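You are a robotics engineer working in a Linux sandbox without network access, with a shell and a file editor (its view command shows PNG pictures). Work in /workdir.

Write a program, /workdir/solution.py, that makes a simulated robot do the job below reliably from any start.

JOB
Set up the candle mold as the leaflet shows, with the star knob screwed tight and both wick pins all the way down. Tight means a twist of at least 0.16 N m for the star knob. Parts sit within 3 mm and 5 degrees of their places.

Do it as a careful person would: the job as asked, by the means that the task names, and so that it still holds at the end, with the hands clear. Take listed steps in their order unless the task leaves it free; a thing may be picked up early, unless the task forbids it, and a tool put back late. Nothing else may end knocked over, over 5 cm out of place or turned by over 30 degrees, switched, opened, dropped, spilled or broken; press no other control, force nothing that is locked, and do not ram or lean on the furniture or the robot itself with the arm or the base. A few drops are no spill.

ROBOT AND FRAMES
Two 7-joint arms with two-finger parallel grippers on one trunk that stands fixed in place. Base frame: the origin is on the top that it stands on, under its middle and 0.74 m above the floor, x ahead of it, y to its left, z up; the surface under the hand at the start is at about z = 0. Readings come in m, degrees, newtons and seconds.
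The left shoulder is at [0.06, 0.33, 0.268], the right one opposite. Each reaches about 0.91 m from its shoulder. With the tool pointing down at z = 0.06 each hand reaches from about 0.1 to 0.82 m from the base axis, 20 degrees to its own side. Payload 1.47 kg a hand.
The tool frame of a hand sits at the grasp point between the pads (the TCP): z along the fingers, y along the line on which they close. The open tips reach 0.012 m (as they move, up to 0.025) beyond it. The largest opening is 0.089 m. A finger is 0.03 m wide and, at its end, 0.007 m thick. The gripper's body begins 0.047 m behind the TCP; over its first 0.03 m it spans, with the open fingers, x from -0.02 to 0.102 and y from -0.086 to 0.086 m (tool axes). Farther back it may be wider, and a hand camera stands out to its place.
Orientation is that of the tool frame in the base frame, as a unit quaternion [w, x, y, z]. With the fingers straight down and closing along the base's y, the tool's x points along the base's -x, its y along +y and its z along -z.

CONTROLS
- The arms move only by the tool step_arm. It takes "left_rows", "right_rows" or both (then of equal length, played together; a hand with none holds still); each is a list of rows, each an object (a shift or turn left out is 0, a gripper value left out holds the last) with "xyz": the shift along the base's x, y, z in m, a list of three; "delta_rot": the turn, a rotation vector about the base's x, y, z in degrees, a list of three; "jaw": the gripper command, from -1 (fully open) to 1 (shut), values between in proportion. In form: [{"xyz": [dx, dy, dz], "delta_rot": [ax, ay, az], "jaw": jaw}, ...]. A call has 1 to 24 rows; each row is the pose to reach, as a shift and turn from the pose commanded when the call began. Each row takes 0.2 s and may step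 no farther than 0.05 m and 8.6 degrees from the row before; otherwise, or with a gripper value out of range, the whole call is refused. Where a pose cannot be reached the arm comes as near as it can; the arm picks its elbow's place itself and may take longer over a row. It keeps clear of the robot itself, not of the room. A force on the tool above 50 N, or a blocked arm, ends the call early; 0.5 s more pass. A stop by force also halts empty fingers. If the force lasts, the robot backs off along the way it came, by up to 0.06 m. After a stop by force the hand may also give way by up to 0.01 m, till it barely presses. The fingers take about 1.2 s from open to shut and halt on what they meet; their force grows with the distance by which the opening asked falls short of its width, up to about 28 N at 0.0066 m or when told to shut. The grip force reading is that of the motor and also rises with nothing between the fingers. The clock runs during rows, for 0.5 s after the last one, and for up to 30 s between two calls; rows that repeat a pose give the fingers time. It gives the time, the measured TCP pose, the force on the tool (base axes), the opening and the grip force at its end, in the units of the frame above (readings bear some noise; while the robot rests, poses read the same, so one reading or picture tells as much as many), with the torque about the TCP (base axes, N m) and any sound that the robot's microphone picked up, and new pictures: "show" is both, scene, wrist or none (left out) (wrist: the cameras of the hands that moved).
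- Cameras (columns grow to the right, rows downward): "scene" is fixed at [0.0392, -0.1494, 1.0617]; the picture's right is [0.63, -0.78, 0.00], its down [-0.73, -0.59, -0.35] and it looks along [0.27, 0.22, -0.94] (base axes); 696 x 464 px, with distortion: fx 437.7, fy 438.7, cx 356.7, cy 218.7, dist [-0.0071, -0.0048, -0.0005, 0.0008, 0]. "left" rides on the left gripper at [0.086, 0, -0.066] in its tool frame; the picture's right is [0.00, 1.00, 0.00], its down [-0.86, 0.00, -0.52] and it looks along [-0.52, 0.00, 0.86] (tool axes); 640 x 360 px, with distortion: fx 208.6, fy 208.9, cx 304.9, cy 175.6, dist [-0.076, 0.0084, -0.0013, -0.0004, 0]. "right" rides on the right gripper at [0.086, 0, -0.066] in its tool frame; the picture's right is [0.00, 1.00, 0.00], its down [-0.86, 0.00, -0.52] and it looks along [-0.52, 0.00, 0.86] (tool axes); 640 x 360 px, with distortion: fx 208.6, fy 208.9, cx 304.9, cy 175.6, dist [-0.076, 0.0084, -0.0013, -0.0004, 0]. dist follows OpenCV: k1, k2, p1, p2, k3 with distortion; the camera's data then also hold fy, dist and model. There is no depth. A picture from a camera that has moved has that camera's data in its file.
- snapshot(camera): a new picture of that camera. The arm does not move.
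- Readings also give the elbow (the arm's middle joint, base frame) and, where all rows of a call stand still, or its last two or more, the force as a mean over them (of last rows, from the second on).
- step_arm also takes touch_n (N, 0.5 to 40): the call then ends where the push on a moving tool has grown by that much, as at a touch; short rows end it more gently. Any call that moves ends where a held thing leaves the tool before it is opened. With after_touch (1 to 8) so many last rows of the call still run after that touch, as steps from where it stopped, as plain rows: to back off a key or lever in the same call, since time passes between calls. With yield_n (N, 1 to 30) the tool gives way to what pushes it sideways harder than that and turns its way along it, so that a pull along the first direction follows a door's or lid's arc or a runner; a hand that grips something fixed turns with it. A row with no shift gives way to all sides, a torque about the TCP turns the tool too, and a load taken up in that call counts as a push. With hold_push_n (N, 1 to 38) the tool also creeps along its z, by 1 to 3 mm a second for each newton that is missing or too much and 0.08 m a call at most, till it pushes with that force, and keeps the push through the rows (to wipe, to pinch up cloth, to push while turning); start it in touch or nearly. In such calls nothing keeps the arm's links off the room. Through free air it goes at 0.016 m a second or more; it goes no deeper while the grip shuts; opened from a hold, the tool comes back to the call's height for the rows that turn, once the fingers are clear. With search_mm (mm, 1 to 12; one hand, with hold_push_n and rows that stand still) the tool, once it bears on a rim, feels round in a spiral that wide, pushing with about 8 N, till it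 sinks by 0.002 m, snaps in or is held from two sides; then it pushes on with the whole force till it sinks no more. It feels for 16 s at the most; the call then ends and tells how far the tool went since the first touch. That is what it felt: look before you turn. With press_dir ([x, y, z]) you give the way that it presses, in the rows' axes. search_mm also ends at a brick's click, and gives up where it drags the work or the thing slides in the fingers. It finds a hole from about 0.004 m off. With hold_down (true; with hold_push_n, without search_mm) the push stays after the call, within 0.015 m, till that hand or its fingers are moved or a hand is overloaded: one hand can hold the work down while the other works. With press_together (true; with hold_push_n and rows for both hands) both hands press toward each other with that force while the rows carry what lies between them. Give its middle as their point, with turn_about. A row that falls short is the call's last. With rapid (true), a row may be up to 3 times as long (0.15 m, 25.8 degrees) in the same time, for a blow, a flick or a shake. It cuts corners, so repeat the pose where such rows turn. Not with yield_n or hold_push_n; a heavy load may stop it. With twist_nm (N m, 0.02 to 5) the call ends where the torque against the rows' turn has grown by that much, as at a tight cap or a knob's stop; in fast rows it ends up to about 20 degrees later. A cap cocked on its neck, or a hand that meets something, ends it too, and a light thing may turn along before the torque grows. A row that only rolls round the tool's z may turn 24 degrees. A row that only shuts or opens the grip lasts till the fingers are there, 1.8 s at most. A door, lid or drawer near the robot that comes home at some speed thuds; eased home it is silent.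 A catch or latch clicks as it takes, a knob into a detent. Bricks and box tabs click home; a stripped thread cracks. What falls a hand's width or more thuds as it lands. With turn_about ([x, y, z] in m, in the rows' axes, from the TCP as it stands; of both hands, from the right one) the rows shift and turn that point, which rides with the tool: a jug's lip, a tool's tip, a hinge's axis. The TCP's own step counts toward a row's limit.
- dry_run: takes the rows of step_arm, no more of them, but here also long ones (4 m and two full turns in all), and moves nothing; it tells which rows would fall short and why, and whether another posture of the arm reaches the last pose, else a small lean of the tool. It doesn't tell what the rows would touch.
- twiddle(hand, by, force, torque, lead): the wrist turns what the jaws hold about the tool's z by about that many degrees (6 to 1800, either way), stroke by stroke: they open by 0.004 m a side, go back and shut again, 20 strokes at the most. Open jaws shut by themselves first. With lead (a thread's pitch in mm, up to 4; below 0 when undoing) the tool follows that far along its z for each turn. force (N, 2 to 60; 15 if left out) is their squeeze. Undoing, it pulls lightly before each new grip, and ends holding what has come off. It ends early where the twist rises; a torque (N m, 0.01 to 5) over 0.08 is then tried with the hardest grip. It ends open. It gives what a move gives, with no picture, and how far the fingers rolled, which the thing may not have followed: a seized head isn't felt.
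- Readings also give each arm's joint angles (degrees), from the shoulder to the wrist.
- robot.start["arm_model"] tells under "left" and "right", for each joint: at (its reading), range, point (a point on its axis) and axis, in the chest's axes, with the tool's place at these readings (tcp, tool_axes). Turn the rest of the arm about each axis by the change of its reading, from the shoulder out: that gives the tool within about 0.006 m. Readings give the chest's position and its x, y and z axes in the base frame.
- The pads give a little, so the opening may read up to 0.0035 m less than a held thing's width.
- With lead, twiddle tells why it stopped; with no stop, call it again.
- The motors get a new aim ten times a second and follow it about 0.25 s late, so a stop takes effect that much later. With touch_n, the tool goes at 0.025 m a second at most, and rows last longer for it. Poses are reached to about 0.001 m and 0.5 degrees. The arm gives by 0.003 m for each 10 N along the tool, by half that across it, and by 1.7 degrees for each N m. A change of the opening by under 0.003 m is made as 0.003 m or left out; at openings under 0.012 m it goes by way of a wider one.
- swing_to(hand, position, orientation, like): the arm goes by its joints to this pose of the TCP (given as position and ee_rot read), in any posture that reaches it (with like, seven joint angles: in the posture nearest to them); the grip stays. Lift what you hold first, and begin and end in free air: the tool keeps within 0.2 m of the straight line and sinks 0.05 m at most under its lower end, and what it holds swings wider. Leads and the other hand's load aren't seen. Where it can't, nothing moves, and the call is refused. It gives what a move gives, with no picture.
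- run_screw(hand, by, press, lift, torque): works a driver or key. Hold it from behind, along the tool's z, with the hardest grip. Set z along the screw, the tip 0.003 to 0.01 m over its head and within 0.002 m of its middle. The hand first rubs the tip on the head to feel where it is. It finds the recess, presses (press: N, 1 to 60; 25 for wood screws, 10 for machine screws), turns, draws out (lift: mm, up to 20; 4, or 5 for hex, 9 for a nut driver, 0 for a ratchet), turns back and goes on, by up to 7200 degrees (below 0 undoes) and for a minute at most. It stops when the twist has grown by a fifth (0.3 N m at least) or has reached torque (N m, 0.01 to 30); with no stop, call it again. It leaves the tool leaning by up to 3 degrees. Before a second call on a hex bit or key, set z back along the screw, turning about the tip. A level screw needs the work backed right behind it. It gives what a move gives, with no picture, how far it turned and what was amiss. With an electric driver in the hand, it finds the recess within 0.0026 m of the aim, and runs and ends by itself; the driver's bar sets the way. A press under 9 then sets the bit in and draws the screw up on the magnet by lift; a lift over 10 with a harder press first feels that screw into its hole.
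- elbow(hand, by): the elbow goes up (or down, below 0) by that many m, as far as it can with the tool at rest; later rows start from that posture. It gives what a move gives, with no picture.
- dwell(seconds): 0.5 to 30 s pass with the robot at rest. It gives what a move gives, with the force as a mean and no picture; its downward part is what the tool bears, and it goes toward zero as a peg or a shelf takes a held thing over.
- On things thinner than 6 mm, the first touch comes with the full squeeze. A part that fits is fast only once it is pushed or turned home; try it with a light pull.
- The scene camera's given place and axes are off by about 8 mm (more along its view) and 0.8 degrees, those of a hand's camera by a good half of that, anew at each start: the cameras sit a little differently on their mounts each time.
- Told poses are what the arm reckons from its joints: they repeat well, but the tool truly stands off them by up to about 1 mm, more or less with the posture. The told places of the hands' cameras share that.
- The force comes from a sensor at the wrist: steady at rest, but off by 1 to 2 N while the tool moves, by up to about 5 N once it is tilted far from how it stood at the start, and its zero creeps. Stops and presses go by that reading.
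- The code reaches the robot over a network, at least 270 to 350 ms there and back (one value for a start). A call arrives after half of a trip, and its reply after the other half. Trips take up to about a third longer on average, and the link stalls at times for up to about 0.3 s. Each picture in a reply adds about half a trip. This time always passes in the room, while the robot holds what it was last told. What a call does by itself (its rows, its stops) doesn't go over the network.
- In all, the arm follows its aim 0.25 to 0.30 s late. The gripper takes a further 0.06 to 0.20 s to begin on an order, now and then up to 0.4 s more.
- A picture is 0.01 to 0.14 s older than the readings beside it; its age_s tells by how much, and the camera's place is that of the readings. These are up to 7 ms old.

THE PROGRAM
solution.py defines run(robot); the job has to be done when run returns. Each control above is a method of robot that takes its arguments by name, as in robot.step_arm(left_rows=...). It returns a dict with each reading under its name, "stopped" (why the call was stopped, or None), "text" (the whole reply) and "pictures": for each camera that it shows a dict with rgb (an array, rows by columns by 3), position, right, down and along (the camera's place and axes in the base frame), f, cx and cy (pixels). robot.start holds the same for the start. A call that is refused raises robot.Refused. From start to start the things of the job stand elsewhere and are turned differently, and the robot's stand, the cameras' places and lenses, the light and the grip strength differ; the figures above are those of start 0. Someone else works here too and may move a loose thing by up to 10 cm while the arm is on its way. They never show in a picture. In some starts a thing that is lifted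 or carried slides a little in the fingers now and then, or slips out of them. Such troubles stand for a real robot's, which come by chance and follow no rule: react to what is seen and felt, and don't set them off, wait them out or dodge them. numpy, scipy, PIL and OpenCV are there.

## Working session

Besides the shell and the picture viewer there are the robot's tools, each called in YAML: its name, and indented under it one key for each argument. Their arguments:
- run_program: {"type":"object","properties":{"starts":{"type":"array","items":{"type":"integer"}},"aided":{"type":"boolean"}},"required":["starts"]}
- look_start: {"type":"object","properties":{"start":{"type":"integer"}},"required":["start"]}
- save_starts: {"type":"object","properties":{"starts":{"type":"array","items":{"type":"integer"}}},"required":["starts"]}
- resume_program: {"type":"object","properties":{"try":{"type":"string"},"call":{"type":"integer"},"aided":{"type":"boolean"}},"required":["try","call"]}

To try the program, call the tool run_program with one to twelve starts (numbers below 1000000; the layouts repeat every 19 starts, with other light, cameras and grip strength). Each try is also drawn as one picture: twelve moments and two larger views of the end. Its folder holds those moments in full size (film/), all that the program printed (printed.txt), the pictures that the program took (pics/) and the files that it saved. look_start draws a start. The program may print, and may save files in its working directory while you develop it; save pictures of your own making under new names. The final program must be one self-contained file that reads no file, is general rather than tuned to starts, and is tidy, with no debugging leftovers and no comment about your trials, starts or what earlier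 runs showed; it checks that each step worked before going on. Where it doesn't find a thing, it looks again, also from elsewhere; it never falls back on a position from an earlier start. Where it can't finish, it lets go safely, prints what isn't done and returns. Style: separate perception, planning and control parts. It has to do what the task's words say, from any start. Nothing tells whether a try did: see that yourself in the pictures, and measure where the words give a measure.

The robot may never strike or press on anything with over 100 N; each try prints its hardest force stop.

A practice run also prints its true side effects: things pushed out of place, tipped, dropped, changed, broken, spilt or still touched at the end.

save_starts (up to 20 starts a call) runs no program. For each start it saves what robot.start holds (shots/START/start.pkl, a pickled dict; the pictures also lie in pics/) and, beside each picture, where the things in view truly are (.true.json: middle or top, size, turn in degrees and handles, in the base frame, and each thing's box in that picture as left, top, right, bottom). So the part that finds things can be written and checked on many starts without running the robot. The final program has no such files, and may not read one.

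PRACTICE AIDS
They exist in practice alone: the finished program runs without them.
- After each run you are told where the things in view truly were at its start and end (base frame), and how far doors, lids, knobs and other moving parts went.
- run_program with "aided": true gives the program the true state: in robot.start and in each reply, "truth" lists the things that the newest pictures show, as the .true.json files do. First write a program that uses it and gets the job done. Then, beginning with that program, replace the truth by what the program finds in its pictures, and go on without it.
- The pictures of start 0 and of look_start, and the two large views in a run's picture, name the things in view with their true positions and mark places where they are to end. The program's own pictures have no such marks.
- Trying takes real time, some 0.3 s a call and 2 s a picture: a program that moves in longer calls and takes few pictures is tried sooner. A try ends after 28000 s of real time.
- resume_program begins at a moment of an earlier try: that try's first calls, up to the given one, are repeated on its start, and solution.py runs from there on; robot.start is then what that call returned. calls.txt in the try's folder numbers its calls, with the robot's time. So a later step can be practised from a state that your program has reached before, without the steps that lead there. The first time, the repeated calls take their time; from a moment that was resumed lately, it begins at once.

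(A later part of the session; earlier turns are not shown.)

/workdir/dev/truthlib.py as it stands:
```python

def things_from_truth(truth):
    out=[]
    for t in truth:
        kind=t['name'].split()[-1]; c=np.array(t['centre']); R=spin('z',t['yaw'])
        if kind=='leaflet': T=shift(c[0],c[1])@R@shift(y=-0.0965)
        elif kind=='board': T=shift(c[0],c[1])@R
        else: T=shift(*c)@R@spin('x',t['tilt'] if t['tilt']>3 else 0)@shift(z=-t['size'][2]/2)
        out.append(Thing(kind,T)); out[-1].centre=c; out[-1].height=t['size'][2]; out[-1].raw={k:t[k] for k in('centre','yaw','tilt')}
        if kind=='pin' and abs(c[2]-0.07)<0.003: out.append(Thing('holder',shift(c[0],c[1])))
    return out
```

```bash
cd /workdir && ls && ls dev dev/src && wc -l dev/src/* && cat dev/build.sh && ls runs | tail -30
```

```text
__pycache__
dev
pics
runs
shots
solution.py
start0
dev:
build.sh
c1.py
data.py
dbg.py
e1.py
e2.py
e3.py
e4.py
e5.py
e6.py
ed.py
kin0.py
m2.py
m3.py
mock0.py
mock1.py
p1.py
p10.py
p11.py
p12.py
p13.py
p14.py
p2.py
p3.py
p4.py
p5.py
p6.py
p7.py
p8.py
p9.py
plan1.py
q1.py
q2.py
q3.py
q4.py
q5.py
q6.py
q7.py
q8.py
r1.py
r2.py
r3.py
r4.py
r5.py
replay.py
s1.py
s10.py
s11.py
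s12.py
s13.py
s14.py
s2.py
s3.py
s4.py
s5.py
s6.py
s7.py
s8.py
s9.py
sheet.py
src
src_bak_011
src_bak_012
src_bak_016
t1.py
t2.py
t3.py
t4.py
t5.py
truthlib.py
vlib.py
x_resume.py
xlib.py

dev/src:
00_head.py
10_parts.py
15_hand.py
20_perception.py
25_scene.py
30_planning.py
35_grasps.py
38_planner.py
40_control.py
50_job.py
   173 dev/src/00_head.py
   171 dev/src/10_parts.py
    18 dev/src/15_hand.py
   270 dev/src/20_perception.py
   373 dev/src/25_scene.py
   283 dev/src/30_planning.py
   158 dev/src/35_grasps.py
   174 dev/src/38_planner.py
   162 dev/src/40_control.py
   336 dev/src/50_job.py
  2118 total
#!/bin/bash
# build.sh: development build; build.sh final: the program alone
cd /workdir
if [ "$1" = final ]; then cat dev/src/[0-5]*.py > solution.py; else cat dev/src/[0-5]*.py dev/truthlib.py dev/dbg.py "$@" > solution.py; fi
python3 -m py_compile solution.py && wc -l solution.py
011_start3
011_start7
012_start19
012_start21
012_start22
012_start23
012_start24
012_start26
012_start27
012_start29
012_start32
012_start34
012_start35
012_start37
013_start23
014_start23
015_start23
016_start23
017_start39
017_start40
017_start41
017_start42
017_start43
017_start44
017_start45
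017_start46
017_start47
017_start48
017_start49
017_start51
```

```bash
cd /workdir/dev && cat src/00_head.py src/10_parts.py src/15_hand.py
```

```text
"""Sets up the two-cavity candle mold: seals, tubes, yoke, star knob, wick pins.

The file has five parts: geometry and the parts' shapes, perception, planning, control, and the job.
Poses are 4 x 4 matrices in the base frame; lengths are in m and angles in degrees.
"""
import heapq
import itertools
from collections import Counter
from dataclasses import dataclass, field, replace
from functools import cache, partial

import cv2
import numpy as np
from scipy.linalg import block_diag
from scipy.ndimage import median_filter, minimum_filter
from scipy.spatial.distance import cdist
from scipy.spatial.transform import Rotation

SIDES = ("left", "right")
OTHER = {"left": "right", "right": "left"}
OUTWARD = {"left": 1, "right": -1}
UP = np.array([0.0, 0.0, 1.0])


class Trouble(Exception):
    """A step did not work as planned; the job looks again and tries anew."""


class Barred(Trouble):
    """The arm has no way to a posture, or the robot refused it."""


class Stuck(Trouble):
    """No plan was found for the scene as it is known."""


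class Moved(Trouble):
    """A thing is not where the plan had it."""


# ======================================================================================================
# Geometry
# ======================================================================================================

def frame(rotation=None, origin=(0.0, 0.0, 0.0)):
    pose = np.eye(4)
    if rotation is not None:
        pose[:3, :3] = rotation
    pose[:3, 3] = origin
    return pose


def shift(x=0.0, y=0.0, z=0.0):
    return frame(None, (x, y, z))


def spin(axis, degrees):
    """Turn about axis "x", "y" or "z"; an array of angles gives an array of poses."""
    angle = np.radians(np.asarray(degrees, float))
    i, j = {"x": (1, 2), "y": (2, 0), "z": (0, 1)}[axis]
    pose = np.zeros(angle.shape + (4, 4)) + np.eye(4)
    pose[..., i, i] = pose[..., j, j] = np.cos(angle)
    pose[..., j, i] = np.sin(angle)
    pose[..., i, j] = -pose[..., j, i]
    return pose


def invert(pose):
    return frame(pose[:3, :3].T, -pose[:3, :3].T @ pose[:3, 3])


def carry(pose, points):
    """Points given in a frame (or in each of many frames), in that frame's parent."""
    return np.asarray(points) @ np.swapaxes(pose[..., :3, :3], -1, -2) + (
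        pose[:3, 3] if pose.ndim == 2 else pose[..., None, :3, 3])


def unit(vectors):
    return vectors / (np.linalg.norm(vectors, axis=-1, keepdims=True) + 1e-12)


def moved(pose, by):
    return frame(pose[:3, :3], pose[:3, 3] + by)


def nudged(pose, by, pivot):
    """The pose shifted by by[:3] and turned about the pivot by the rotation vector by[3:] (radians)."""
    return frame(Rotation.from_rotvec(by[3:]).as_matrix(), pivot + by[:3]) @ moved(pose, -pivot)


def difference(start, end):
    """The shift and the rotation vector, both in the parent's axes, that lead from start to end."""
    turn = Rotation.from_matrix(end[:3, :3] @ start[:3, :3].T).as_rotvec(degrees=True)
    return end[:3, 3] - start[:3, 3], turn


def between(start, end, step, turn_step):
    """Poses on the straight way from start to end, without start."""
    way, turn = difference(start, end)
    count = int(np.ceil(max(np.linalg.norm(way) / step, np.linalg.norm(turn) / turn_step, 1e-6)))
    return [frame(Rotation.from_rotvec(turn * t, degrees=True).as_matrix() @ start[:3, :3], start[:3, 3] + way * t)
            for t in np.arange(1, count + 1) / count]


def angle_between(a, b):
    return float(np.degrees(np.arctan2(np.linalg.norm(np.cross(a, b)), np.dot(a, b))))


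def bearing(vector):
    return float(np.degrees(np.arctan2(vector[1], vector[0])))


def heading(pose):
    return bearing(pose[:3, 0])


def ramp(values, low, high):
    return np.clip((values - low) / (high - low), 0, 1)


def ring(radius, count, z=0.0):
    angle = np.arange(count) * 2 * np.pi / count
    return np.stack([radius * np.cos(angle), radius * np.sin(angle), np.full(count, z)], 1)


def lattice(xs, ys, zs):
    return np.array(list(itertools.product(xs, ys, zs)), float)


@dataclass
class Solid:
    """A box, or a drum about its own z, for collision checks."""
    pose: np.ndarray
    half: np.ndarray
    round: bool = False

    def at(self, pose):
        return Solid(pose @ self.pose, self.half, self.round)

    def distance(self, points):
        local = (points - self.pose[:3, 3]) @ self.pose[:3, :3]
        if self.round:
            out = np.stack([np.hypot(local[..., 0], local[..., 1]), np.abs(local[..., 2])], -1) - self.half[1:]
        else:
            out = np.abs(local) - self.half
        return np.linalg.norm(np.maximum(out, 0), axis=-1) + np.minimum(out.max(-1), 0)

    def blocks(self, eye, points):
        """Which points are hidden from the eye by this solid."""
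        start = self.pose[:3, :3].T @ (eye - self.pose[:3, 3])[:, None]
        ray = self.pose[:3, :3].T @ (points - eye).T + 1e-12
        through, half = -start / ray, np.abs(self.half[:, None] / ray)
        enter, leave = (through - half).max(0), (through + half).min(0)
        if self.round:
            square = ray[0] ** 2 + ray[1] ** 2
            through = -(start[0] * ray[0] + start[1] * ray[1]) / square
            half = np.sqrt(np.maximum(through ** 2 - (start[0] ** 2 + start[1] ** 2 - self.half[0] ** 2) / square, 0))
            enter, leave = np.maximum(enter, through - half), np.minimum(leave, through + half)
        return np.maximum(enter, 0) < np.minimum(leave, 1 - 0.001 / np.linalg.norm(ray, axis=0))

    def surface(self):
        """Points spread over the solid's outline."""
        xs, ys, zs = (np.linspace(-h, h, int(2 * h / 0.015) + 2) for h in self.half)
        local = np.vstack([ring(self.half[0], 8, z) for z in zs]) if self.round else lattice(xs, ys, zs)
        return carry(self.pose, local)


def box(length, width, bottom, top, x=0.0, y=0.0):
    return Solid(shift(x, y, (bottom + top) / 2), np.array([length, width, top - bottom]) / 2)


def drum(radius, bottom, top):
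    return Solid(shift(z=(bottom + top) / 2), np.array([radius, radius, (top - bottom) / 2]), True)


# ======================================================================================================
# The kit. Each part has its origin under its middle and its z upward as it sits in the finished mold.
# ======================================================================================================

PLATE = (0.170, 0.076, 0.012)
CAVITY_X, RECESS_RADIUS, RECESS_FLOOR = 0.045, 0.026, 0.010
POST_RADIUS, POST_TOP = 0.004, 0.124
FLANGE_RADIUS, FLANGE_TOP, PLUG_RADIUS, SEAL_TOP = 0.025, 0.010, 0.0215, 0.018
TUBE_RADIUS, BORE_RADIUS, TUBE_LENGTH = 0.0244, 0.0219, 0.0848
YOKE, BOSS_HEIGHT = (0.146, 0.020, 0.018), 0.006
HUB_RADIUS, HUB_TOP, STAR_RADIUS, STAR_FLATS, KNOB_TOP = 0.008, 0.011, 0.018, 0.032, 0.023
SHAFT_RADIUS, HEAD_RADIUS, HEAD_BOTTOM, PIN_TOP = 0.002, 0.007, 0.096, 0.118
THREAD_PITCH_MM, TIGHT_TWIST = 1.25, 0.22
BOARD = (0.170, 0.190, 0.009)
HOLDER_RADIUS, HOLDER_TOP, PIN_IN_HOLDER = 0.016, 0.049, 0.011
LEAFLET_WIDTH, LEAFLET_LENGTH, LEAFLET_LEAN, LEAFLET_DEPTH = 0.420, 0.297, 27.0, 0.193

TUBE_SEAT = RECESS_FLOOR + FLANGE_TOP
YOKE_TOP = TUBE_SEAT + TUBE_LENGTH + YOKE[2] - BOSS_HEIGHT
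SEAT_HEIGHT = {"seal": RECESS_FLOOR, "tube": TUBE_SEAT, "yoke": YOKE_TOP - YOKE[2], "knob": YOKE_TOP,
               "pin": YOKE_TOP - HEAD_BOTTOM}
ENTRY_DEPTH = {"seal": PLATE[2] - RECESS_FLOOR, "tube": SEAL_TOP - FLANGE_TOP, "knob": POST_TOP - YOKE_TOP,
               "yoke": POST_TOP - YOKE_TOP + YOKE[2] - BOSS_HEIGHT, "pin": HEAD_BOTTOM}

SOLIDS = {
    "base": [box(PLATE[0], PLATE[1], 0, PLATE[2]), drum(POST_RADIUS, 0, POST_TOP)],
    "seal": [drum(FLANGE_RADIUS, 0, FLANGE_TOP), drum(PLUG_RADIUS, FLANGE_TOP, SEAL_TOP)],
    "tube": [drum(TUBE_RADIUS, 0, TUBE_LENGTH)],
    "yoke": [box(YOKE[0], YOKE[1], 0, YOKE[2])],
    "knob": [drum(HUB_RADIUS, 0, HUB_TOP), drum(STAR_RADIUS, HUB_TOP, KNOB_TOP)],
    "pin": [drum(SHAFT_RADIUS, 0, HEAD_BOTTOM), drum(HEAD_RADIUS, HEAD_BOTTOM, PIN_TOP)],
    "board": [box(BOARD[0], BOARD[1], 0, BOARD[2])],
    "holder": [drum(HOLDER_RADIUS, 0, HOLDER_TOP)],
    "leaflet": [box(LEAFLET_WIDTH, 0.02, 0, LEAFLET_LENGTH + 0.006, y=0.008).at(spin("x", -LEAFLET_LEAN)),
                box(LEAFLET_WIDTH, LEAFLET_DEPTH, 0, 0.01, y=0.097), box(LEAFLET_WIDTH, 0.10, 0, 0.16, y=0.135),
                box(0.26, 0.025, 0, 0.26).at(shift(y=0.172) @ spin("x", 8))],
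}


def lathe(*profile, x=0.0, y=0.0):
    """Points on a round body with these (radius, height) corners."""
    return np.vstack([ring(radius, 36, z) for radius, z in profile]) + (x, y, 0)


def slab(length, width, corner, *heights, x=0.0):
    """Points round a rectangle with rounded corners, at each height."""
    arcs = carry(spin("z", 7.5), ring(corner, 24))
    outline = arcs + np.sign(arcs) * (length / 2 - corner, width / 2 - corner, 0)
    return np.vstack([outline + (x, 0, z) for z in heights])


def boss(x):
    """Points on one of the yoke's bosses: a chamfered disc with flat sides."""
    points = lathe((0.0198, 0), (0.0215, 0.002), (0.0215, BOSS_HEIGHT), x=x)
    half_width = np.where(points[:, 2] > 0, 0.0095, 0.008)
    points[:, 1] = np.clip(points[:, 1], -half_width, half_width)
    return points


def lobe(turn):
    """Points round one lobe of the star knob."""
    angle = np.arange(-18, 19, 4.0)
    radius = 0.0151 + 0.0026 * np.cos(np.radians(6 * angle))
    outline = np.vstack([radius[:, None] * spin("z", turn + angle)[:, :3, 0], np.zeros(3)])
    return np.vstack([outline + 0.0116 * UP, outline + 0.0224 * UP])


# Convex lumps, with their paints, whose joint outline is what a camera sees of a part.
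LUMPS = {
    "base": [("metal", lathe((POST_RADIUS, PLATE[2]), (POST_RADIUS, POST_TOP - 0.002), (0.0028, POST_TOP)))],
    "seal": [("red", lathe((0.024, 0), (FLANGE_RADIUS, 0.001), (FLANGE_RADIUS, FLANGE_TOP))),
             ("red", lathe((PLUG_RADIUS, FLANGE_TOP), (PLUG_RADIUS, 0.014), (0.0198, SEAL_TOP)))],
    "tube": [("metal", lathe((TUBE_RADIUS, 0), (TUBE_RADIUS, TUBE_LENGTH)))],
    "yoke": [("yellow", slab(YOKE[0], YOKE[1], 0.005, BOSS_HEIGHT, YOKE[2]))]
    + [("yellow", boss(x)) for x in (-CAVITY_X, CAVITY_X)],
    "knob": [("slate", lathe((HUB_RADIUS, 0), (HUB_RADIUS, HUB_TOP))),
             ("slate", lathe((0.0136, 0.0116), (0.0136, 0.0224)))] + [("slate", lobe(60 * k)) for k in range(6)],
    "pin": [("metal", lathe((0.001, 0), (SHAFT_RADIUS, 0.002), (SHAFT_RADIUS, HEAD_BOTTOM))),
            ("blue", lathe((0.006, HEAD_BOTTOM), (HEAD_RADIUS, 0.097), (HEAD_RADIUS, 0.116), (0.0053, PIN_TOP)))],
    "board": [("not mat", slab(BOARD[0], BOARD[1], 0.010, 0, BOARD[2]))],
    "holder": [("not mat", lathe((HOLDER_RADIUS, 0), (HOLDER_RADIUS, HOLDER_TOP)))],
    "leaflet": [("pale or not mat", carry(pose, slab(LEAFLET_WIDTH, length, 0.001, 0))) for pose, length in (
        (spin("x", 90 - LEAFLET_LEAN) @ shift(y=LEAFLET_LENGTH / 2), LEAFLET_LENGTH),
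        (shift(y=LEAFLET_DEPTH / 2 + 0.01), LEAFLET_DEPTH - 0.02))],
}

# Rims of flat faces that are brighter than what lies beyond: (points, face up 1 or down -1, outer 1 or hole -1).
RIMS = {
    "base": [(slab(PLATE[0], PLATE[1], 0.010, PLATE[2]), 1, 1)]
    + [(lathe((RECESS_RADIUS, PLATE[2]), x=x), 1, -1) for x in (-CAVITY_X, CAVITY_X)],
    "seal": [(lathe((0.005, SEAL_TOP)), 1, -1)],
    "tube": [(lathe((radius, z)), face, side) for radius, side in ((TUBE_RADIUS, 1), (BORE_RADIUS, -1))
             for z, face in ((0, -1), (TUBE_LENGTH, 1))],
    "yoke": [(lathe((radius, z), x=x), face, -1)
             for x, radius, bottom in ((-CAVITY_X, 0.0023, 0), (0, 0.0043, BOSS_HEIGHT), (CAVITY_X, 0.0023, 0))
             for z, face in ((bottom, -1), (YOKE[2], 1))],
}

# Lines along faces that no step or hole crosses: (points, the face's normal).
PLAIN = {"yoke": [(lattice(np.arange(-0.069, 0.0695, 0.001), (y,), (z,)), normal) for side in (-1, 1)
                  for y, z, normal in ((0.0065 * side, YOKE[2], UP), (YOKE[1] / 2 * side, 0.012, (0, side, 0)))]}


def seat_of(kind, end):
    """A part's pose on the base, at its end -1 or 1, or (0) on the post."""
    return shift(end * CAVITY_X, 0, SEAT_HEIGHT[kind])


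def spread(shifts, turns):
    """The covariance of a pose from its deviations along (m) and about (degrees) three axes."""
    return np.diag(np.r_[np.broadcast_to(shifts, 3), np.radians(np.broadcast_to(turns, 3))] ** 2)


def spread_about(joint, shifts, turns, middle):
    """The same for deviations along and about a joint's axes, for a body whose middle lies elsewhere."""
    axes = joint[:3, :3]
    lever = np.block([[axes, np.cross(axes.T, middle - joint[:3, 3]).T], [np.zeros((3, 3)), axes]])
    return lever @ spread(shifts, turns) @ lever.T


def twins_of(kind, step=12, any_turn=False):
    """Motions that leave a part looking the same; round parts, or on request all, turn in these steps."""
    periods = {} if any_turn else {"base": 180, "board": 90, "leaflet": 360, "yoke": 180, "knob": 60}
    turns = spin("z", np.arange(0, 360, periods.get(kind, step)))
    if kind == "tube":
        return np.concatenate([turns, shift(z=TUBE_LENGTH) @ spin("x", 180) @ turns])
    return turns


def nearest_twin(kind, pose, like, any_turn=False):
    """Of the poses in which a part looks the same, the one that is turned most like another."""
    twins = pose @ twins_of(kind, 0.5, any_turn)
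    return twins[(twins[:, :3, :3] * like[:3, :3]).sum((1, 2)).argmax()]


@dataclass(eq=False)
class Thing:
    """A thing with its pose, the doubt about that pose, and the parts fitted to it (posed in its own frame)."""
    kind: str
    pose: np.ndarray
    doubt: np.ndarray = field(default_factory=lambda: spread(0.01, 10))
    fitted: list = field(default_factory=list)

    def members(self):
        return [(self.kind, self.pose)] + [(part.kind, self.pose @ part.pose) for part in self.fitted]

    def solids(self):
        return [solid.at(pose) for kind, pose in self.members() for solid in SOLIDS[kind]]

    def points(self):
        return carry(self.pose, np.vstack([points for _, points in LUMPS[self.kind]]))

    def gap_to(self, pose):
        """How far the thing's points lie from where they would be in that pose, at the most."""
        own = np.vstack([points for _, points in LUMPS[self.kind]])
        return np.linalg.norm(carry(nearest_twin(self.kind, pose, self.pose), own) - self.points(), axis=1).max()

    @property
    def middle(self):
        points = self.points()
        return (points.min(0) + points.max(0)) / 2

    @property
    def size(self):
        return np.ptp(self.points(), axis=0).max()

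    @property
    def tilt(self):
        return angle_between(self.pose[:3, 2], UP)


FULL_OPENING = 0.0889
MAST = [drum(0.055, 0, 0.09), box(0.19, 0.06, 0, 0.125, x=-0.03),
        drum(0.04, 0, 0.95).at(shift(0.016, 0, 0) @ spin("y", -13.7))]


def tip_reach(opening):
    """How far the fingertips stand beyond the TCP."""
    return float(np.sqrt(0.055 ** 2 - (opening / 2 - 0.009) ** 2) - 0.030)


def hand_solids(opening):
    """The parts of a hand that stand in its camera's view, in the tool frame."""
    pad, tip = opening / 2, tip_reach(opening)
    fingers = [box(0.032, width, tip - back, tip - front, y=side * (pad + width / 2)) for side in (-1, 1)
               for width, front, back in ((0.008, -0.001, 0.02), (0.015, 0.008, 0.05), (0.04, 0.03, 0.1))]
    return fingers + [box(0.054, 0.12, -0.12, -0.044)]
```

```bash
cd /workdir/dev && cat src/50_job.py
```

```text
# ======================================================================================================
# The job
# ======================================================================================================

STEPS = [("seal", -1), ("seal", 1), ("tube", -1), ("tube", 1), ("yoke", 0), ("knob", 0), ("pin", -1), ("pin", 1)]
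TRIES_A_STEP = 20
PECKS = 0.0012 * np.array([(0, 0), (1, 0), (-1, 0), (0, 1), (0, -1), (2, 0), (-2, 0),
                           (1.2, 1.2), (-1.2, 1.2), (1.2, -1.2), (-1.2, -1.2)])
PIN_SLIDE = 0.025


@dataclass
class Hold:
    """A part in a hand: how it was taken, where it sits in the tool frame, and how often fitting it has failed."""
    side: str
    transfer: Transfer
    place: np.ndarray
    failures: int = 0


class Job:
    def __init__(self, robot):
        self.hands = Hands(robot)
        self.arms = {side: Arm(side, robot.start) for side in SIDES}
        self.scene = Scene([arm.column(0.065) for arm in self.arms.values()])
        self.planner = Planner(self.arms, self.scene, self.hands.joints)
        self.mounts = {side: Mount(carry(invert(self.hands.pose(side)), robot.start["pictures"][side]["position"]))
                       for side in SIDES}
        self.side = SIDES[0]
        self.hold = None
        self.way_back = []
        self.trying = None
        self.knob_tight = False

    # ---- Getting about and looking

    @property
    def mold(self):
        if not self.scene.of_kind("base"):
            raise Moved("the base is not where it was")
        return self.scene.of_kind("base")[0]

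    def swing_to(self, side, goal):
        hands, barred = self.hands, []
        load = Thing(self.scene.held.kind, self.hold.place) if self.hold and self.hold.side == side else None
        while np.abs(hands.joints(side) - goal).max() > 2:
            space = self.planner.space(side, other_joints=hands.joints(OTHER[side]))
            path = len(barred) < 5 and Route(space, hands.joints(side), goal, hands.opening(side), load, barred).find()
            if not path:
                raise Barred(f"no free way was found for the {side} arm")
            try:
                for joints in path:
                    leg = (hands.joints(side), joints)
                    hands.swing(self.arms[side], joints)
                return
            except Barred:
                barred.append(leg)

    def park(self, side):
        if not self.hands.is_at(side, self.arms[side].tool(self.planner.rest[side]), 0.02, 20):
            self.swing_to(side, self.planner.rest[side])

    def travel(self, side, joints):
        self.park(OTHER[side])
        self.side = side
        self.swing_to(side, joints)

    def view(self, side):
        if self.hold:
            self.scene.held.pose = self.hands.pose(self.hold.side) @ self.hold.place
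        return View(self.hands.picture(side), self.mounts[side], self.hands.pose(side), self.hands.opening(side))

    def views_from(self, side, postures):
        """Takes a picture from each posture that the arm can get to."""
        for joints in postures:
            if joints is not None:
                try:
                    self.travel(side, joints)
                except Trouble as trouble:
                    print(f"A view is left out: {trouble}.")
                else:
                    yield self.view(side)

    def look_over_table(self):
        """Finds the table, the leaflet, the base and some marks roughly, from high up; returns the views."""
        scene, views = self.scene, []
        self.planner.unseen = [box(0.8, 1.4, 0, 0.28, x=0.65)]
        for side in SIDES:
            self.hands.lift(side, max(LOOKOUT_HEIGHT - self.hands.height(side), 0))
        for lookouts in (LOOKOUTS, MORE_LOOKOUTS):
            scene.things = []
            for side in SIDES[::-1]:
                views += self.views_from(side, self.planner.high_views(side, lookouts))
            scene.map_table(views)
            scene.discover(views, views, ("leaflet", "base", "board", "seal", "yoke"))
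            if not scene.missing("leaflet") and not scene.missing("base"):
                return views
        raise Stuck("the leaflet or the base was not found")

    def survey(self):
        """Learns how each camera sits by looking at the base from three sides, and then finds all things."""
        scene, planner = self.scene, self.planner
        overviews = self.look_over_table()
        planner.unseen = [box(0.9, 1.4, 0, 0.135, x=0.6)]
        views = list(overviews)
        for side in SIDES:
            close = list(self.views_from(side, planner.round_views(side, self.mold.middle)))
            mount = self.mounts[side]
            mount.pose, mount.doubt = frame(), MOUNT_DOUBT
            far = [view for view in overviews if view.mount is mount]
            if len(close) < 2 or not scene.calibrate(mount, far + close):
                raise Moved("the views of the base do not agree")
            views += close
        scene.things, scene.calibrated, planner.unseen = [], True, []
        scene.discover(overviews, views)

    def search(self, needed):
        """Looks for whatever is missing, from one place after another, till the needed kinds are all found."""
        views = [self.view(self.side)]
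        more = (view for side in (self.side, OTHER[self.side])
                for view in self.views_from(side, self.planner.high_views(side, LOOKOUTS + MORE_LOOKOUTS)))
        while views[-1] is not None:
            self.scene.discover(views[-2:], views, [kind for kind in KIT if self.scene.missing(kind)])
            if not any(self.scene.missing(kind) for kind in needed):
                return
            views.append(next(more, None))

    def look_at(self, target, earlier=()):
        """Measures the target, its neighbours and what the hand holds; ends the try if any has moved."""
        view = self.view(self.side)
        if self.hold:
            self.check_hold(view)
        if self.scene.update([*earlier, view], target.middle, target) > 0.007:
            raise Moved(f"things at the {target.kind} are not as they were")
        return view

    # ---- Taking and letting go

    def slipped(self):
        return self.hold is not None and not self.hands.holds(self.hold.side, self.hold.transfer.grasp.width)

    def check_hold(self, view):
        if self.slipped():
            raise Moved(f"the {self.scene.held.kind} slipped out")
        tool = self.hands.pose(self.hold.side)
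        if not self.scene.measure_held(view, tool, self.hands.opening(self.hold.side)):
            print(f"The {self.scene.held.kind} does not show well in the hand.")
        self.hold.place = invert(tool) @ self.scene.held.pose

    def take(self, transfer):
        part, grasp, visit = transfer.part, transfer.grasp, transfer.take
        side, (above, near, at) = visit.side, visit.way_in
        planned = at @ invert(grasp.pose)
        self.hands.grip(side, grasp.wide)
        self.travel(side, visit.joints)
        first = self.look_at(part)
        self.way_back = [above]
        self.hands.go(side, [near])
        self.look_at(part, [first])
        change = nearest_twin(part.kind, part.pose, planned) @ invert(planned)
        self.way_back = [change @ near, above]
        self.hands.go(side, [change @ near, change @ at], step=0.008, touch_n=5)
        tool = self.hands.pose(side)
        self.hands.grip(side, 0)
        if not self.hands.holds(side, grasp.width):
            self.hands.grip(side, grasp.wide)
            raise Trouble(f"the fingers did not close on the {part.kind} as planned")
        self.hold, self.scene.held = Hold(side, transfer, invert(tool) @ change @ planned), part
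        self.way_back = [moved(corner, (change @ at - at)[:3, 3]) for corner in visit.way_out]
        self.back_away()
        self.check_hold(self.view(side))

    def back_away(self):
        """Draws the hand back into free air, also after a part has slipped out on that way."""
        corners, self.way_back = self.way_back, []
        if corners and self.hands.move(self.side, corners) and self.slipped():
            self.hands.move(self.side, corners[-1:])

    def let_go(self, visit):
        """Opens the fingers and draws them back; returns the part."""
        side, part = self.side, self.scene.held
        part.pose = self.hands.pose(side) @ self.hold.place
        self.hands.grip(side, self.hold.transfer.grasp.wide)
        self.hold = self.scene.held = None
        self.way_back = [visit.way_out[-1]]
        self.hands.move(side, [self.hands.aim(side) @ shift(z=-BACK_OFF)], step=0.02)
        return part

    def plan_put(self, goal):
        hold = self.hold
        grasp = replace(hold.transfer.grasp, pose=invert(hold.place))
        return self.planner.put(hold.side, self.scene.held, grasp, goal, self.hands.joints(hold.side))

    def set_down(self):
        """Puts the held part on bare mat: where that was planned, or else nearby, upright or as it is held."""
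        side, part, planned = self.hold.side, self.scene.held, self.hold.transfer.goal
        nearby = [itertools.islice(self.planner.stopovers(part, part.middle, attitude), 10)
                  for attitude in (frame(), part.pose)]
        goals = itertools.chain([] if planned.on_mold else [planned], *nearby)
        visit = next(filter(None, map(self.plan_put, goals)), None)
        if visit is None:
            raise Trouble(f"no place was found to set the {part.kind} down")
        pose = visit.way_in[-1] @ self.hold.place
        self.travel(side, visit.joints)
        view = self.view(side)
        self.check_hold(view)
        if self.scene.update([view], pose[:3, 3]) > 0.007:
            raise Moved("things near the bare mat are not as they were")
        self.way_back = [visit.way_in[0]]
        self.hands.go(side, [moved(pose, 0.005 * UP) @ invert(self.hold.place)])
        self.hands.sink(side, 0.006 if visit.gap else 0.012, 0.001)
        self.let_go(visit)
        part.pose = moved(part.pose, -part.points()[:, 2].min() * UP)
        self.scene.update([self.view(side)], part.middle, part)
        self.back_away()

    # ---- Fitting

    def sight(self, step, like):
        """Measures the seat and the held part; returns the tool pose, turned like another, that seats the part."""
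        (kind, end), view = step, self.look_at(self.mold)
        seat, tool = self.mold.pose @ seat_of(kind, end), self.hands.pose(self.side)
        if kind == "pin":
            seat = self.scene.pin_seat(self.mold, end, view)
            self.hold.place = invert(tool) @ swivel_to_tip(view, self.scene.held.pose, tool[:3, 1])
        return nearest_twin(kind, seat, like, any_turn=kind == "knob") @ invert(self.hold.place)

    def insert(self, step, visit):
        """Lowers the held part into its seat; where it lands on a rim, it tries again a little to the side.

        A pin that binds on the last stretch is left to slide the rest of the way.
        """
        side, kind, hands = self.side, step[0], self.hands
        entry, like = ENTRY_DEPTH[kind], visit.way_in[-1] @ self.hold.place
        hover, play = (entry + 0.025, PIN_SLIDE - visit.gap) if kind == "pin" else (entry + 0.01, 0.003)
        tool = self.sight(step, like)
        for peck in PECKS:
            self.way_back = [moved(tool, hover * UP), visit.way_in[0]]
            hands.go(side, self.way_back[:1], step=0.015)
            tool = self.sight(step, like)
            ahead = unit(tool[:3, 0] * (1, 1, 0))
            tool = moved(tool, peck[0] * ahead + peck[1] * np.cross(UP, ahead))
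            hands.go(side, [moved(tool, (entry + 0.003) * UP)], step=0.008)
            if kind == "knob":
                hands.lower(side, tool[2, 3] + entry)
                if hands.start_thread(self.arms[side]):
                    self.knob_tight = hands.screw_down(self.arms[side], tool[2, 3])
                    return
            elif hands.lower(side, tool[2, 3] + visit.gap) < play:
                return
        raise Trouble(f"the {kind} does not go in")

    def deliver(self, step):
        """Puts the held part into its seat and checks that it sits there; sets it down if it is held unsuitably."""
        kind, end = step
        suits = self.scene.held.kind == kind and self.hold.failures < (3 if kind == "pin" else 1)
        visit = suits and self.plan_put(Goal(self.mold.pose @ seat_of(kind, end), True))
        if not visit:
            self.set_down()
            return
        self.travel(self.hold.side, visit.joints)
        self.insert(step, visit)
        part = self.let_go(visit)
        if not self.scene.seat(part, end, self.view(self.side)):
            raise Trouble(f"the {kind} does not sit in its place")
        self.back_away()

    # ---- The order of things

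    def steps_left(self):
        fitted = [part for mold in self.scene.of_kind("base") for part in mold.fitted] or self.scene.last_fitted
        done = {(part.kind, round(part.pose[0, 3] / CAVITY_X)) for part in fitted}
        return [step for step in STEPS if step not in done]

    def work_on(self, step):
        if not self.scene.calibrated:
            self.survey()
        if any(self.scene.missing(kind) for kind in KIT):
            self.search(("base", step[0]))
        if not self.hold:
            parts = self.scene.of_kind(step[0])
            if not parts:
                raise Stuck(f"no {step[0]} was found")
            transfer = self.planner.fetch(parts, Goal(self.mold.pose @ seat_of(*step), True))
            self.trying = (step[0], transfer.take.side, transfer.grasp.pitch)
            self.take(transfer)
        self.deliver(step)

    def recover(self, trouble, kind):
        """Backs away, and makes sure that the next try rests on a new look or takes another way."""
        self.back_away()
        if self.slipped():
            self.scene.lose(self.scene.held)
            self.hold = self.scene.held = None
        elif isinstance(trouble, Stuck):
            for part in self.scene.of_kind(kind):
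                self.scene.lose(part)
        elif not isinstance(trouble, Moved):
            self.planner.setbacks[self.trying] += 3
            if self.hold:
                self.hold.failures += 1

    def assemble(self):
        tries = Counter()
        while self.steps_left() and tries[self.steps_left()[0]] < TRIES_A_STEP:
            step, self.trying = self.steps_left()[0], None
            tries[step] += 1
            try:
                self.work_on(step)
            except Trouble as trouble:
                print(f"At the {step[0]}: {trouble}.")
                tries[step] += 4 * isinstance(trouble, Stuck)
                self.recover(trouble, step[0])

    def finish(self):
        """Sets down what is still held, takes the hands away and tells how the job stands."""
        for _ in range(3):
            try:
                if self.hold:
                    self.set_down()
                self.park(self.side)
                break
            except Trouble as trouble:
                print(f"While clearing away: {trouble}.")
                self.recover(trouble, None)
        left = [f"a {kind} is not fitted" for kind, _ in self.steps_left()]
        left += ["the knob is not tight"] * (not self.knob_tight)
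        print("Not done: " + ", ".join(left) + "." if left else "The mold is set up.")


def run(robot):
    job = Job(robot)
    job.assemble()
    job.finish()
```

```bash
cd /workdir/dev && cat src/20_perception.py
```

```text
# ======================================================================================================
# Perception
# ======================================================================================================

MAT_COLOUR = np.array([0.62, 1.0, 0.955], np.float32)
MOUNT_DOUBT = spread(0.005, 0.6)
PROBE_STEP = 0.5
TIP_OVERHANG = 0.6


def paint_match(paint, colours):
    """How well colours, scaled so that the mat has MAT_COLOUR, match a paint or "not" a paint: from 0 to 1."""
    if paint.startswith("not "):
        return 1 - paint_match(paint[4:], colours)
    red, green, blue = np.moveaxis(colours, -1, 0)
    top = np.maximum(np.maximum(red, green), blue) + 0.08
    cool, warm = (green - red) / top, (green - blue) / top
    if paint == "mat":
        return ramp(cool, 0.12, 0.26) * ramp(warm, -0.2, -0.1)
    if paint == "red":
        return ramp(cool, -0.25, -0.45) * ramp(warm, 0.25, 0.15)
    if paint == "yellow":
        return ramp(warm, 0.2, 0.35) * ramp(cool, -0.45, -0.3)
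    if paint == "blue":
        return ramp(warm, -0.1, -0.22) * ramp(cool, 0.1, 0.2)
    if paint == "pale":
        return ramp(top, 1.1, 1.4) * ramp(cool, 0.22, 0.12) * ramp(warm - cool, 0.2, 0.1)
    if paint == "slate":
        bluish = ramp(warm - cool, 0.03, -0.05) * ramp(top, 1.6, 1.3) * ramp(warm, -0.3, -0.2)
        black = np.maximum(ramp(top, 0.55, 0.4) * ramp(warm - cool, 0.2, 0.1), ramp(top, 0.36, 0.26))
        return ramp(cool, 0.26, 0.18) * np.maximum(bluish, black)
    if paint == "dark":
        return ramp(top, 0.9, 0.6) * ramp(cool, 0.26, 0.18)
    raise ValueError(paint)


@dataclass(eq=False)
class Mount:
    """A hand camera's given place in the tool frame, and the correction of its pose with the doubt about that."""
    place: np.ndarray
    pose: np.ndarray = field(default_factory=frame)
    doubt: np.ndarray = field(default_factory=MOUNT_DOUBT.copy)


class View:
    """One picture of a hand's camera."""

    def __init__(self, picture, mount, tool, opening):
        self.mount = mount
        self.given = frame(np.array([picture[axis] for axis in ("right", "down", "along")]).T, carry(tool, mount.place))
        self.focal = np.array([picture["f"], picture.get("fy", picture["f"])])
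        self.centre = np.array([picture["cx"], picture["cy"]])
        self.lens = picture.get("dist", [0.0] * 5)
        self.hand = [solid.at(tool) for solid in hand_solids(opening)]
        self.rgb = np.ascontiguousarray(picture["rgb"])
        sparse = self.rgb[::4, ::4].reshape(-1, 3).astype(np.float32)
        green = sparse[:, 1]
        mat = (green - sparse[:, 0] > 0.2 * (green + 10)) & (np.abs(green - sparse[:, 2]) < 0.25 * green)
        self.gain = MAT_COLOUR / np.median(sparse[mat], 0) if mat.mean() > 0.02 else np.float32(1 / 110)

    @property
    def camera(self):
        return self.given @ self.mount.pose

    def pixels(self, points):
        local = carry(invert(self.camera), points)
        x, y = np.clip(local[..., :2] / np.maximum(local[..., 2:], 1e-4), -4, 4).T
        k1, k2, p1, p2, k3 = self.lens
        square = x * x + y * y
        scale = 1 + square * (k1 + square * (k2 + square * k3))
        return np.stack([x * scale + 2 * p1 * x * y + p2 * (square + 2 * x * x),
                         y * scale + 2 * p2 * x * y + p1 * (square + 2 * y * y)]).T * self.focal + self.centre

    def sees(self, points, solids):
        """Which points lie in the picture and are hidden neither by the hand nor by the solids."""
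        pixels, eye = self.pixels(points), self.camera[:3, 3]
        seen = ((pixels > 3) & (pixels < np.array(self.rgb.shape[1::-1]) - 4)).all(1)
        if seen.any():
            sight = unit(points[seen].mean(0) - eye)
            width = np.arccos(np.clip((unit(points[seen] - eye) @ sight).min(), -1, 1))
            for solid in self.hand + solids:
                away, size = solid.pose[:3, 3] - eye, np.linalg.norm(solid.half)
                distance = np.linalg.norm(away)
                if size > distance or np.arccos(away @ sight / distance) < width + np.arcsin(size / distance):
                    seen[seen] = ~solid.blocks(eye, points[seen])
        return seen

    def colours(self, pixels):
        """The scaled colours at a two-dimensional array of pixels."""
        return cv2.remap(self.rgb, pixels.astype(np.float32), None, cv2.INTER_LINEAR,
                         borderMode=cv2.BORDER_REPLICATE) * self.gain


def walk_round(corners, flat, spacing):
    """Evenly spaced places on a closed line: as points in space, their directions and points in the picture."""
    lengths = np.linalg.norm(np.roll(flat, -1, 0) - flat, axis=1) + 1e-9
    ends = np.cumsum(lengths)
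    count = int(np.clip(ends[-1] / spacing, 8, 240))
    places = (np.arange(count) + 0.5) * ends[-1] / count
    side = np.searchsorted(ends, places)
    share = ((ends[side] - places) / lengths[side])[:, None]
    ahead = (side + 1) % len(corners)
    return (share * corners[side] + (1 - share) * corners[ahead], unit(corners[ahead] - corners[side]),
            share * flat[side] + (1 - share) * flat[ahead])


def contour(view, kind, pose):
    """The edges that a part shows: points, their directions, points on their inner side, and their paints."""
    to_camera, pixel = invert(view.camera), 1 / view.focal[0]
    hulls, edges = [], []

    def flatten(points):
        local = carry(to_camera, points)
        return local[:, :2] / np.maximum(local[:, 2:], 0.005)

    for paint, lump in LUMPS[kind]:
        points = carry(pose, lump)
        flat = flatten(points)
        hull = cv2.convexHull(np.float32(flat * 1000), returnPoints=False)[:, 0]
        hulls.append((paint, points[hull], flat[hull]))
    for paint, corners, flat in hulls:
        points, directions, places = walk_round(corners, flat, 2.5 * pixel)
        outer = np.ones(len(points), bool)
        for _, _, other in hulls:
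            if other is not flat:
                outward = unit(np.roll(other, -1, 0) - other)[:, ::-1] * (1, -1)
                outer &= (places @ outward.T - (other * outward).sum(1)).max(1) > 0.5 * pixel
        edges.append((points[outer], directions[outer], 0 * points[outer] + corners.mean(0), [paint] * outer.sum()))
    for rim, face, side in RIMS.get(kind, []):
        corners = carry(pose, rim)
        if face * pose[:3, 2] @ unit(view.camera[:3, 3] - corners.mean(0)) > 0.2:
            points, directions, _ = walk_round(corners, flatten(corners), 2.5 * pixel)
            inner = points + 0.001 * side * np.cross(pose[:3, 2], directions)
            edges.append((points, directions, inner, ["rim"] * len(points)))
    return [np.concatenate(column) for column in zip(*edges)]


def find_edges(view, kind, pose, solids, reach):
    """Looks for a part's edges within reach (pixels) of where its pose puts them.

    Returns the edge points, how each moves across its edge in the picture (pixels per m), how far off it
    was found, and how sure that is.
    """
    points, directions, inner, paints = contour(view, kind, pose)
    seen = view.sees(points, solids)
    if kind == "knob":  # Its edges do not show against the fingers, which are as dark.
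        seen &= view.sees(points + 0.04 * unit(points - view.camera[:3, 3]), [])
    if seen.sum() < 4:
        return np.zeros((0, 3)), np.zeros((0, 3)), np.zeros(0), np.zeros(0)
    points, directions, inner, paints = points[seen], directions[seen], inner[seen], paints[seen]
    pixels = view.pixels(points)
    slopes = np.stack([view.pixels(points + 1e-5 * axis) - pixels for axis in np.eye(3)], -1) / 1e-5
    along = unit(np.einsum("nij,nj->ni", slopes, directions))
    normals = along[:, ::-1] * (1, -1)
    normals *= np.sign(np.einsum("ni,nij,nj->n", normals, slopes, points - inner))[:, None]
    steps = np.arange(-reach - 2, reach + 2.01, PROBE_STEP)
    probes = pixels[:, None] + steps[:, None] * normals[:, None]
    profile = sum(view.colours(probes + beside * along[:, None]) for beside in (-0.7, 0, 0.7)) / 3
    change = profile[:, 5:-3] - profile[:, 3:-5]
    inside, outside, steps = profile[:, :-8], profile[:, 8:], steps[4:-4]
    strength = np.linalg.norm(change, axis=2)
    sure = 0.6 * ramp(strength, 0.04, 0.2)
    for paint in set(paints) - {"metal"}:
        rows = paints == paint
        if paint == "rim":
            strength[rows] = np.maximum(-change[rows].sum(2) / np.sqrt(3), 0)
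            sure[rows] = ramp(strength[rows], 0.04, 0.3)
        else:
            sure[rows] = np.max([paint_match(option, inside[rows]) * (1 - paint_match(option, outside[rows]))
                                 for option in paint.split(" or ")], 0)
        if paint == "slate":  # Its dark sides take on the hue of what they mirror.
            light_in, light_out = inside[rows].max(2), outside[rows].max(2)
            sure[rows] = np.maximum(sure[rows], 0.7 * ramp(light_in, 0.6, 0.45) * ramp(light_out - light_in, 0.1, 0.3))
    peaks = (strength[:, 1:-1] >= strength[:, :-2]) & (strength[:, 1:-1] >= strength[:, 2:])
    merit = peaks * (np.sqrt(strength) * sure * np.exp(-0.7 * (steps / reach) ** 2))[:, 1:-1]
    rows, best = np.arange(len(points)), merit.argmax(1) + 1
    before, peak, after = (strength[rows, best + i] for i in (-1, 0, 1))
    offsets = steps[best] + PROBE_STEP * np.clip(0.5 * (after - before) / (2 * peak - before - after + 1e-6), -1, 1)
    return points, np.einsum("ni,nij->nj", normals, slopes), offsets, sure[rows, best] * (merit.max(1) > 0)


def stripes(view, thing, solids):
    """How strongly narrow stripes cross the faces of a thing that should be plain, as a share of their brightness."""
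    strongest = 0.0
    for line, normal in PLAIN.get(thing.kind, []):
        points = carry(thing.pose, line)
        facing = unit(view.camera[:3, 3] - points) @ thing.pose[:3, :3] @ normal > 0.5
        light = view.colours(view.pixels(points)[None])[0].sum(1) + 0.1
        contrast = np.abs(light / median_filter(light, 15) - 1)
        strongest = max(strongest, (contrast * minimum_filter(facing & view.sees(points, solids), 11)).max())
    return strongest


def fit(things, views, others, reaches, mounts=()):
    """Moves the things (and corrects the given camera mounts) till their edges match the views.

    Each pose starts from its doubt and ends with a smaller one. Returns for each thing the share of its edges
    that were confirmed, and how many edges it should show.
    """
    unknowns = list(things) + list(mounts)
    slot = {item: np.arange(6) + 6 * i for i, item in enumerate(unknowns)}
    prior = block_diag(*[np.linalg.inv(item.doubt) for item in unknowns])
    total = np.zeros(len(prior))
    for reach in reaches:
        blocks = []
        pivots = {item: item.middle if item in things else np.zeros(3) for item in unknowns}
        members = [(thing, kind, pose, [solid.at(pose) for solid in SOLIDS[kind]])
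                   for thing in list(things) + [other for other in others if other not in things]
                   for kind, pose in thing.members()]
        for view, (thing, kind, pose, own) in itertools.product(views, members):
            if thing in things:
                solids = [solid for member in members if member[3] is not own for solid in member[3]]
                points, slopes, offsets, sure = find_edges(view, kind, pose, solids, reach)
                jacobian, columns = np.hstack([slopes, np.cross(points - pivots[thing], slopes)]), slot[thing]
                if view.mount in mounts:
                    axes, eye = view.given[:3, :3], view.given[:3, 3]
                    jacobian = np.hstack([jacobian, -slopes @ axes, -np.cross(points - eye, slopes) @ axes])
                    columns = np.r_[columns, slot[view.mount]]
                blocks.append((thing, columns, jacobian, offsets, sure))
        step = np.zeros(len(prior))
        for scale in np.array([0.6, 0.4, 0.25, 0.25]) * reach:
            normal, pull = prior.copy(), -prior @ total
            for _, columns, jacobian, offsets, sure in blocks:
                weights = sure / (1 + ((offsets - jacobian @ step[columns]) / max(scale, 0.6)) ** 2) ** 2
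                # Blur makes all edges of a part seem a little too far out or in; that share is left aside.
                weighted = jacobian.T * weights
                weighted -= np.outer(weighted.sum(1), weights) / (weights.sum() + 12)
                normal[np.ix_(columns, columns)] += weighted @ jacobian
                pull[columns] += weighted @ offsets
            step = np.linalg.solve(normal, pull)
        total += step
        for item in unknowns:
            item.pose = nudged(item.pose, step[slot[item]], pivots[item])
    doubt, confirmed, shown = np.linalg.inv(normal), dict.fromkeys(things, 0.0), dict.fromkeys(things, 0)
    for item in unknowns:
        item.doubt = doubt[np.ix_(slot[item], slot[item])]
    for thing, columns, jacobian, offsets, sure in blocks:
        confirmed[thing] += sure @ np.exp(-(offsets - jacobian @ step[columns]) ** 2 / 2)
        shown[thing] += len(sure)
    return [(confirmed[thing] / max(shown[thing], 1), shown[thing]) for thing in things]


def swivel_to_tip(view, pose, hinge):
    """A held pin's pose, turned about its head round the hinge till its tip is where the view shows it.

    The camera looks along the plane of that swivel, so only the end of the shaft tells of it.
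    """
    head = carry(pose, (0, 0, HEAD_BOTTOM + 0.01))
    hinge = hinge * np.sign(np.cross(hinge, pose[:3, 2]) @ (head - view.camera[:3, 3]))
    poses = np.array([nudged(pose, np.r_[0, 0, 0, angle * hinge], head)
                      for angle in np.radians(np.arange(-14, 14, 0.1))])
    tips = view.pixels(poses[:, :3, 3])
    along, middle = unit(tips[-1] - tips[0]), tips[len(tips) // 2]
    places = (tips - middle) @ along
    steps = np.arange(places[0] - 12, places[-1] + 5, 0.25)
    beside = np.array([-3.5, 0, 3.5])[:, None, None] * along[::-1] * (1, -1)
    left, centre, right = view.colours(middle + steps[:, None] * along + beside)
    ridge = np.minimum(np.linalg.norm(centre - left, axis=1), np.linalg.norm(centre - right, axis=1))
    level = np.convolve(ridge, np.ones(8) / 8, "same")
    before = np.min([np.interp(places - back, steps, level) for back in range(2, 11)], 0)
    fall = before / (np.interp(places + 2.5, steps, level) + 0.1)
    if fall.max() < 2:
        return pose
    rough = places[fall > 0.8 * fall.max()].mean()
    near = np.abs(steps - rough) < 3
    inner, outer = np.interp(rough + np.array([-3, 3]), steps, level)
    end = steps[near][0] + 0.25 * ramp(ridge[near], outer, inner).sum()
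    return poses[np.abs(places + TIP_OVERHANG - end).argmin()]
```

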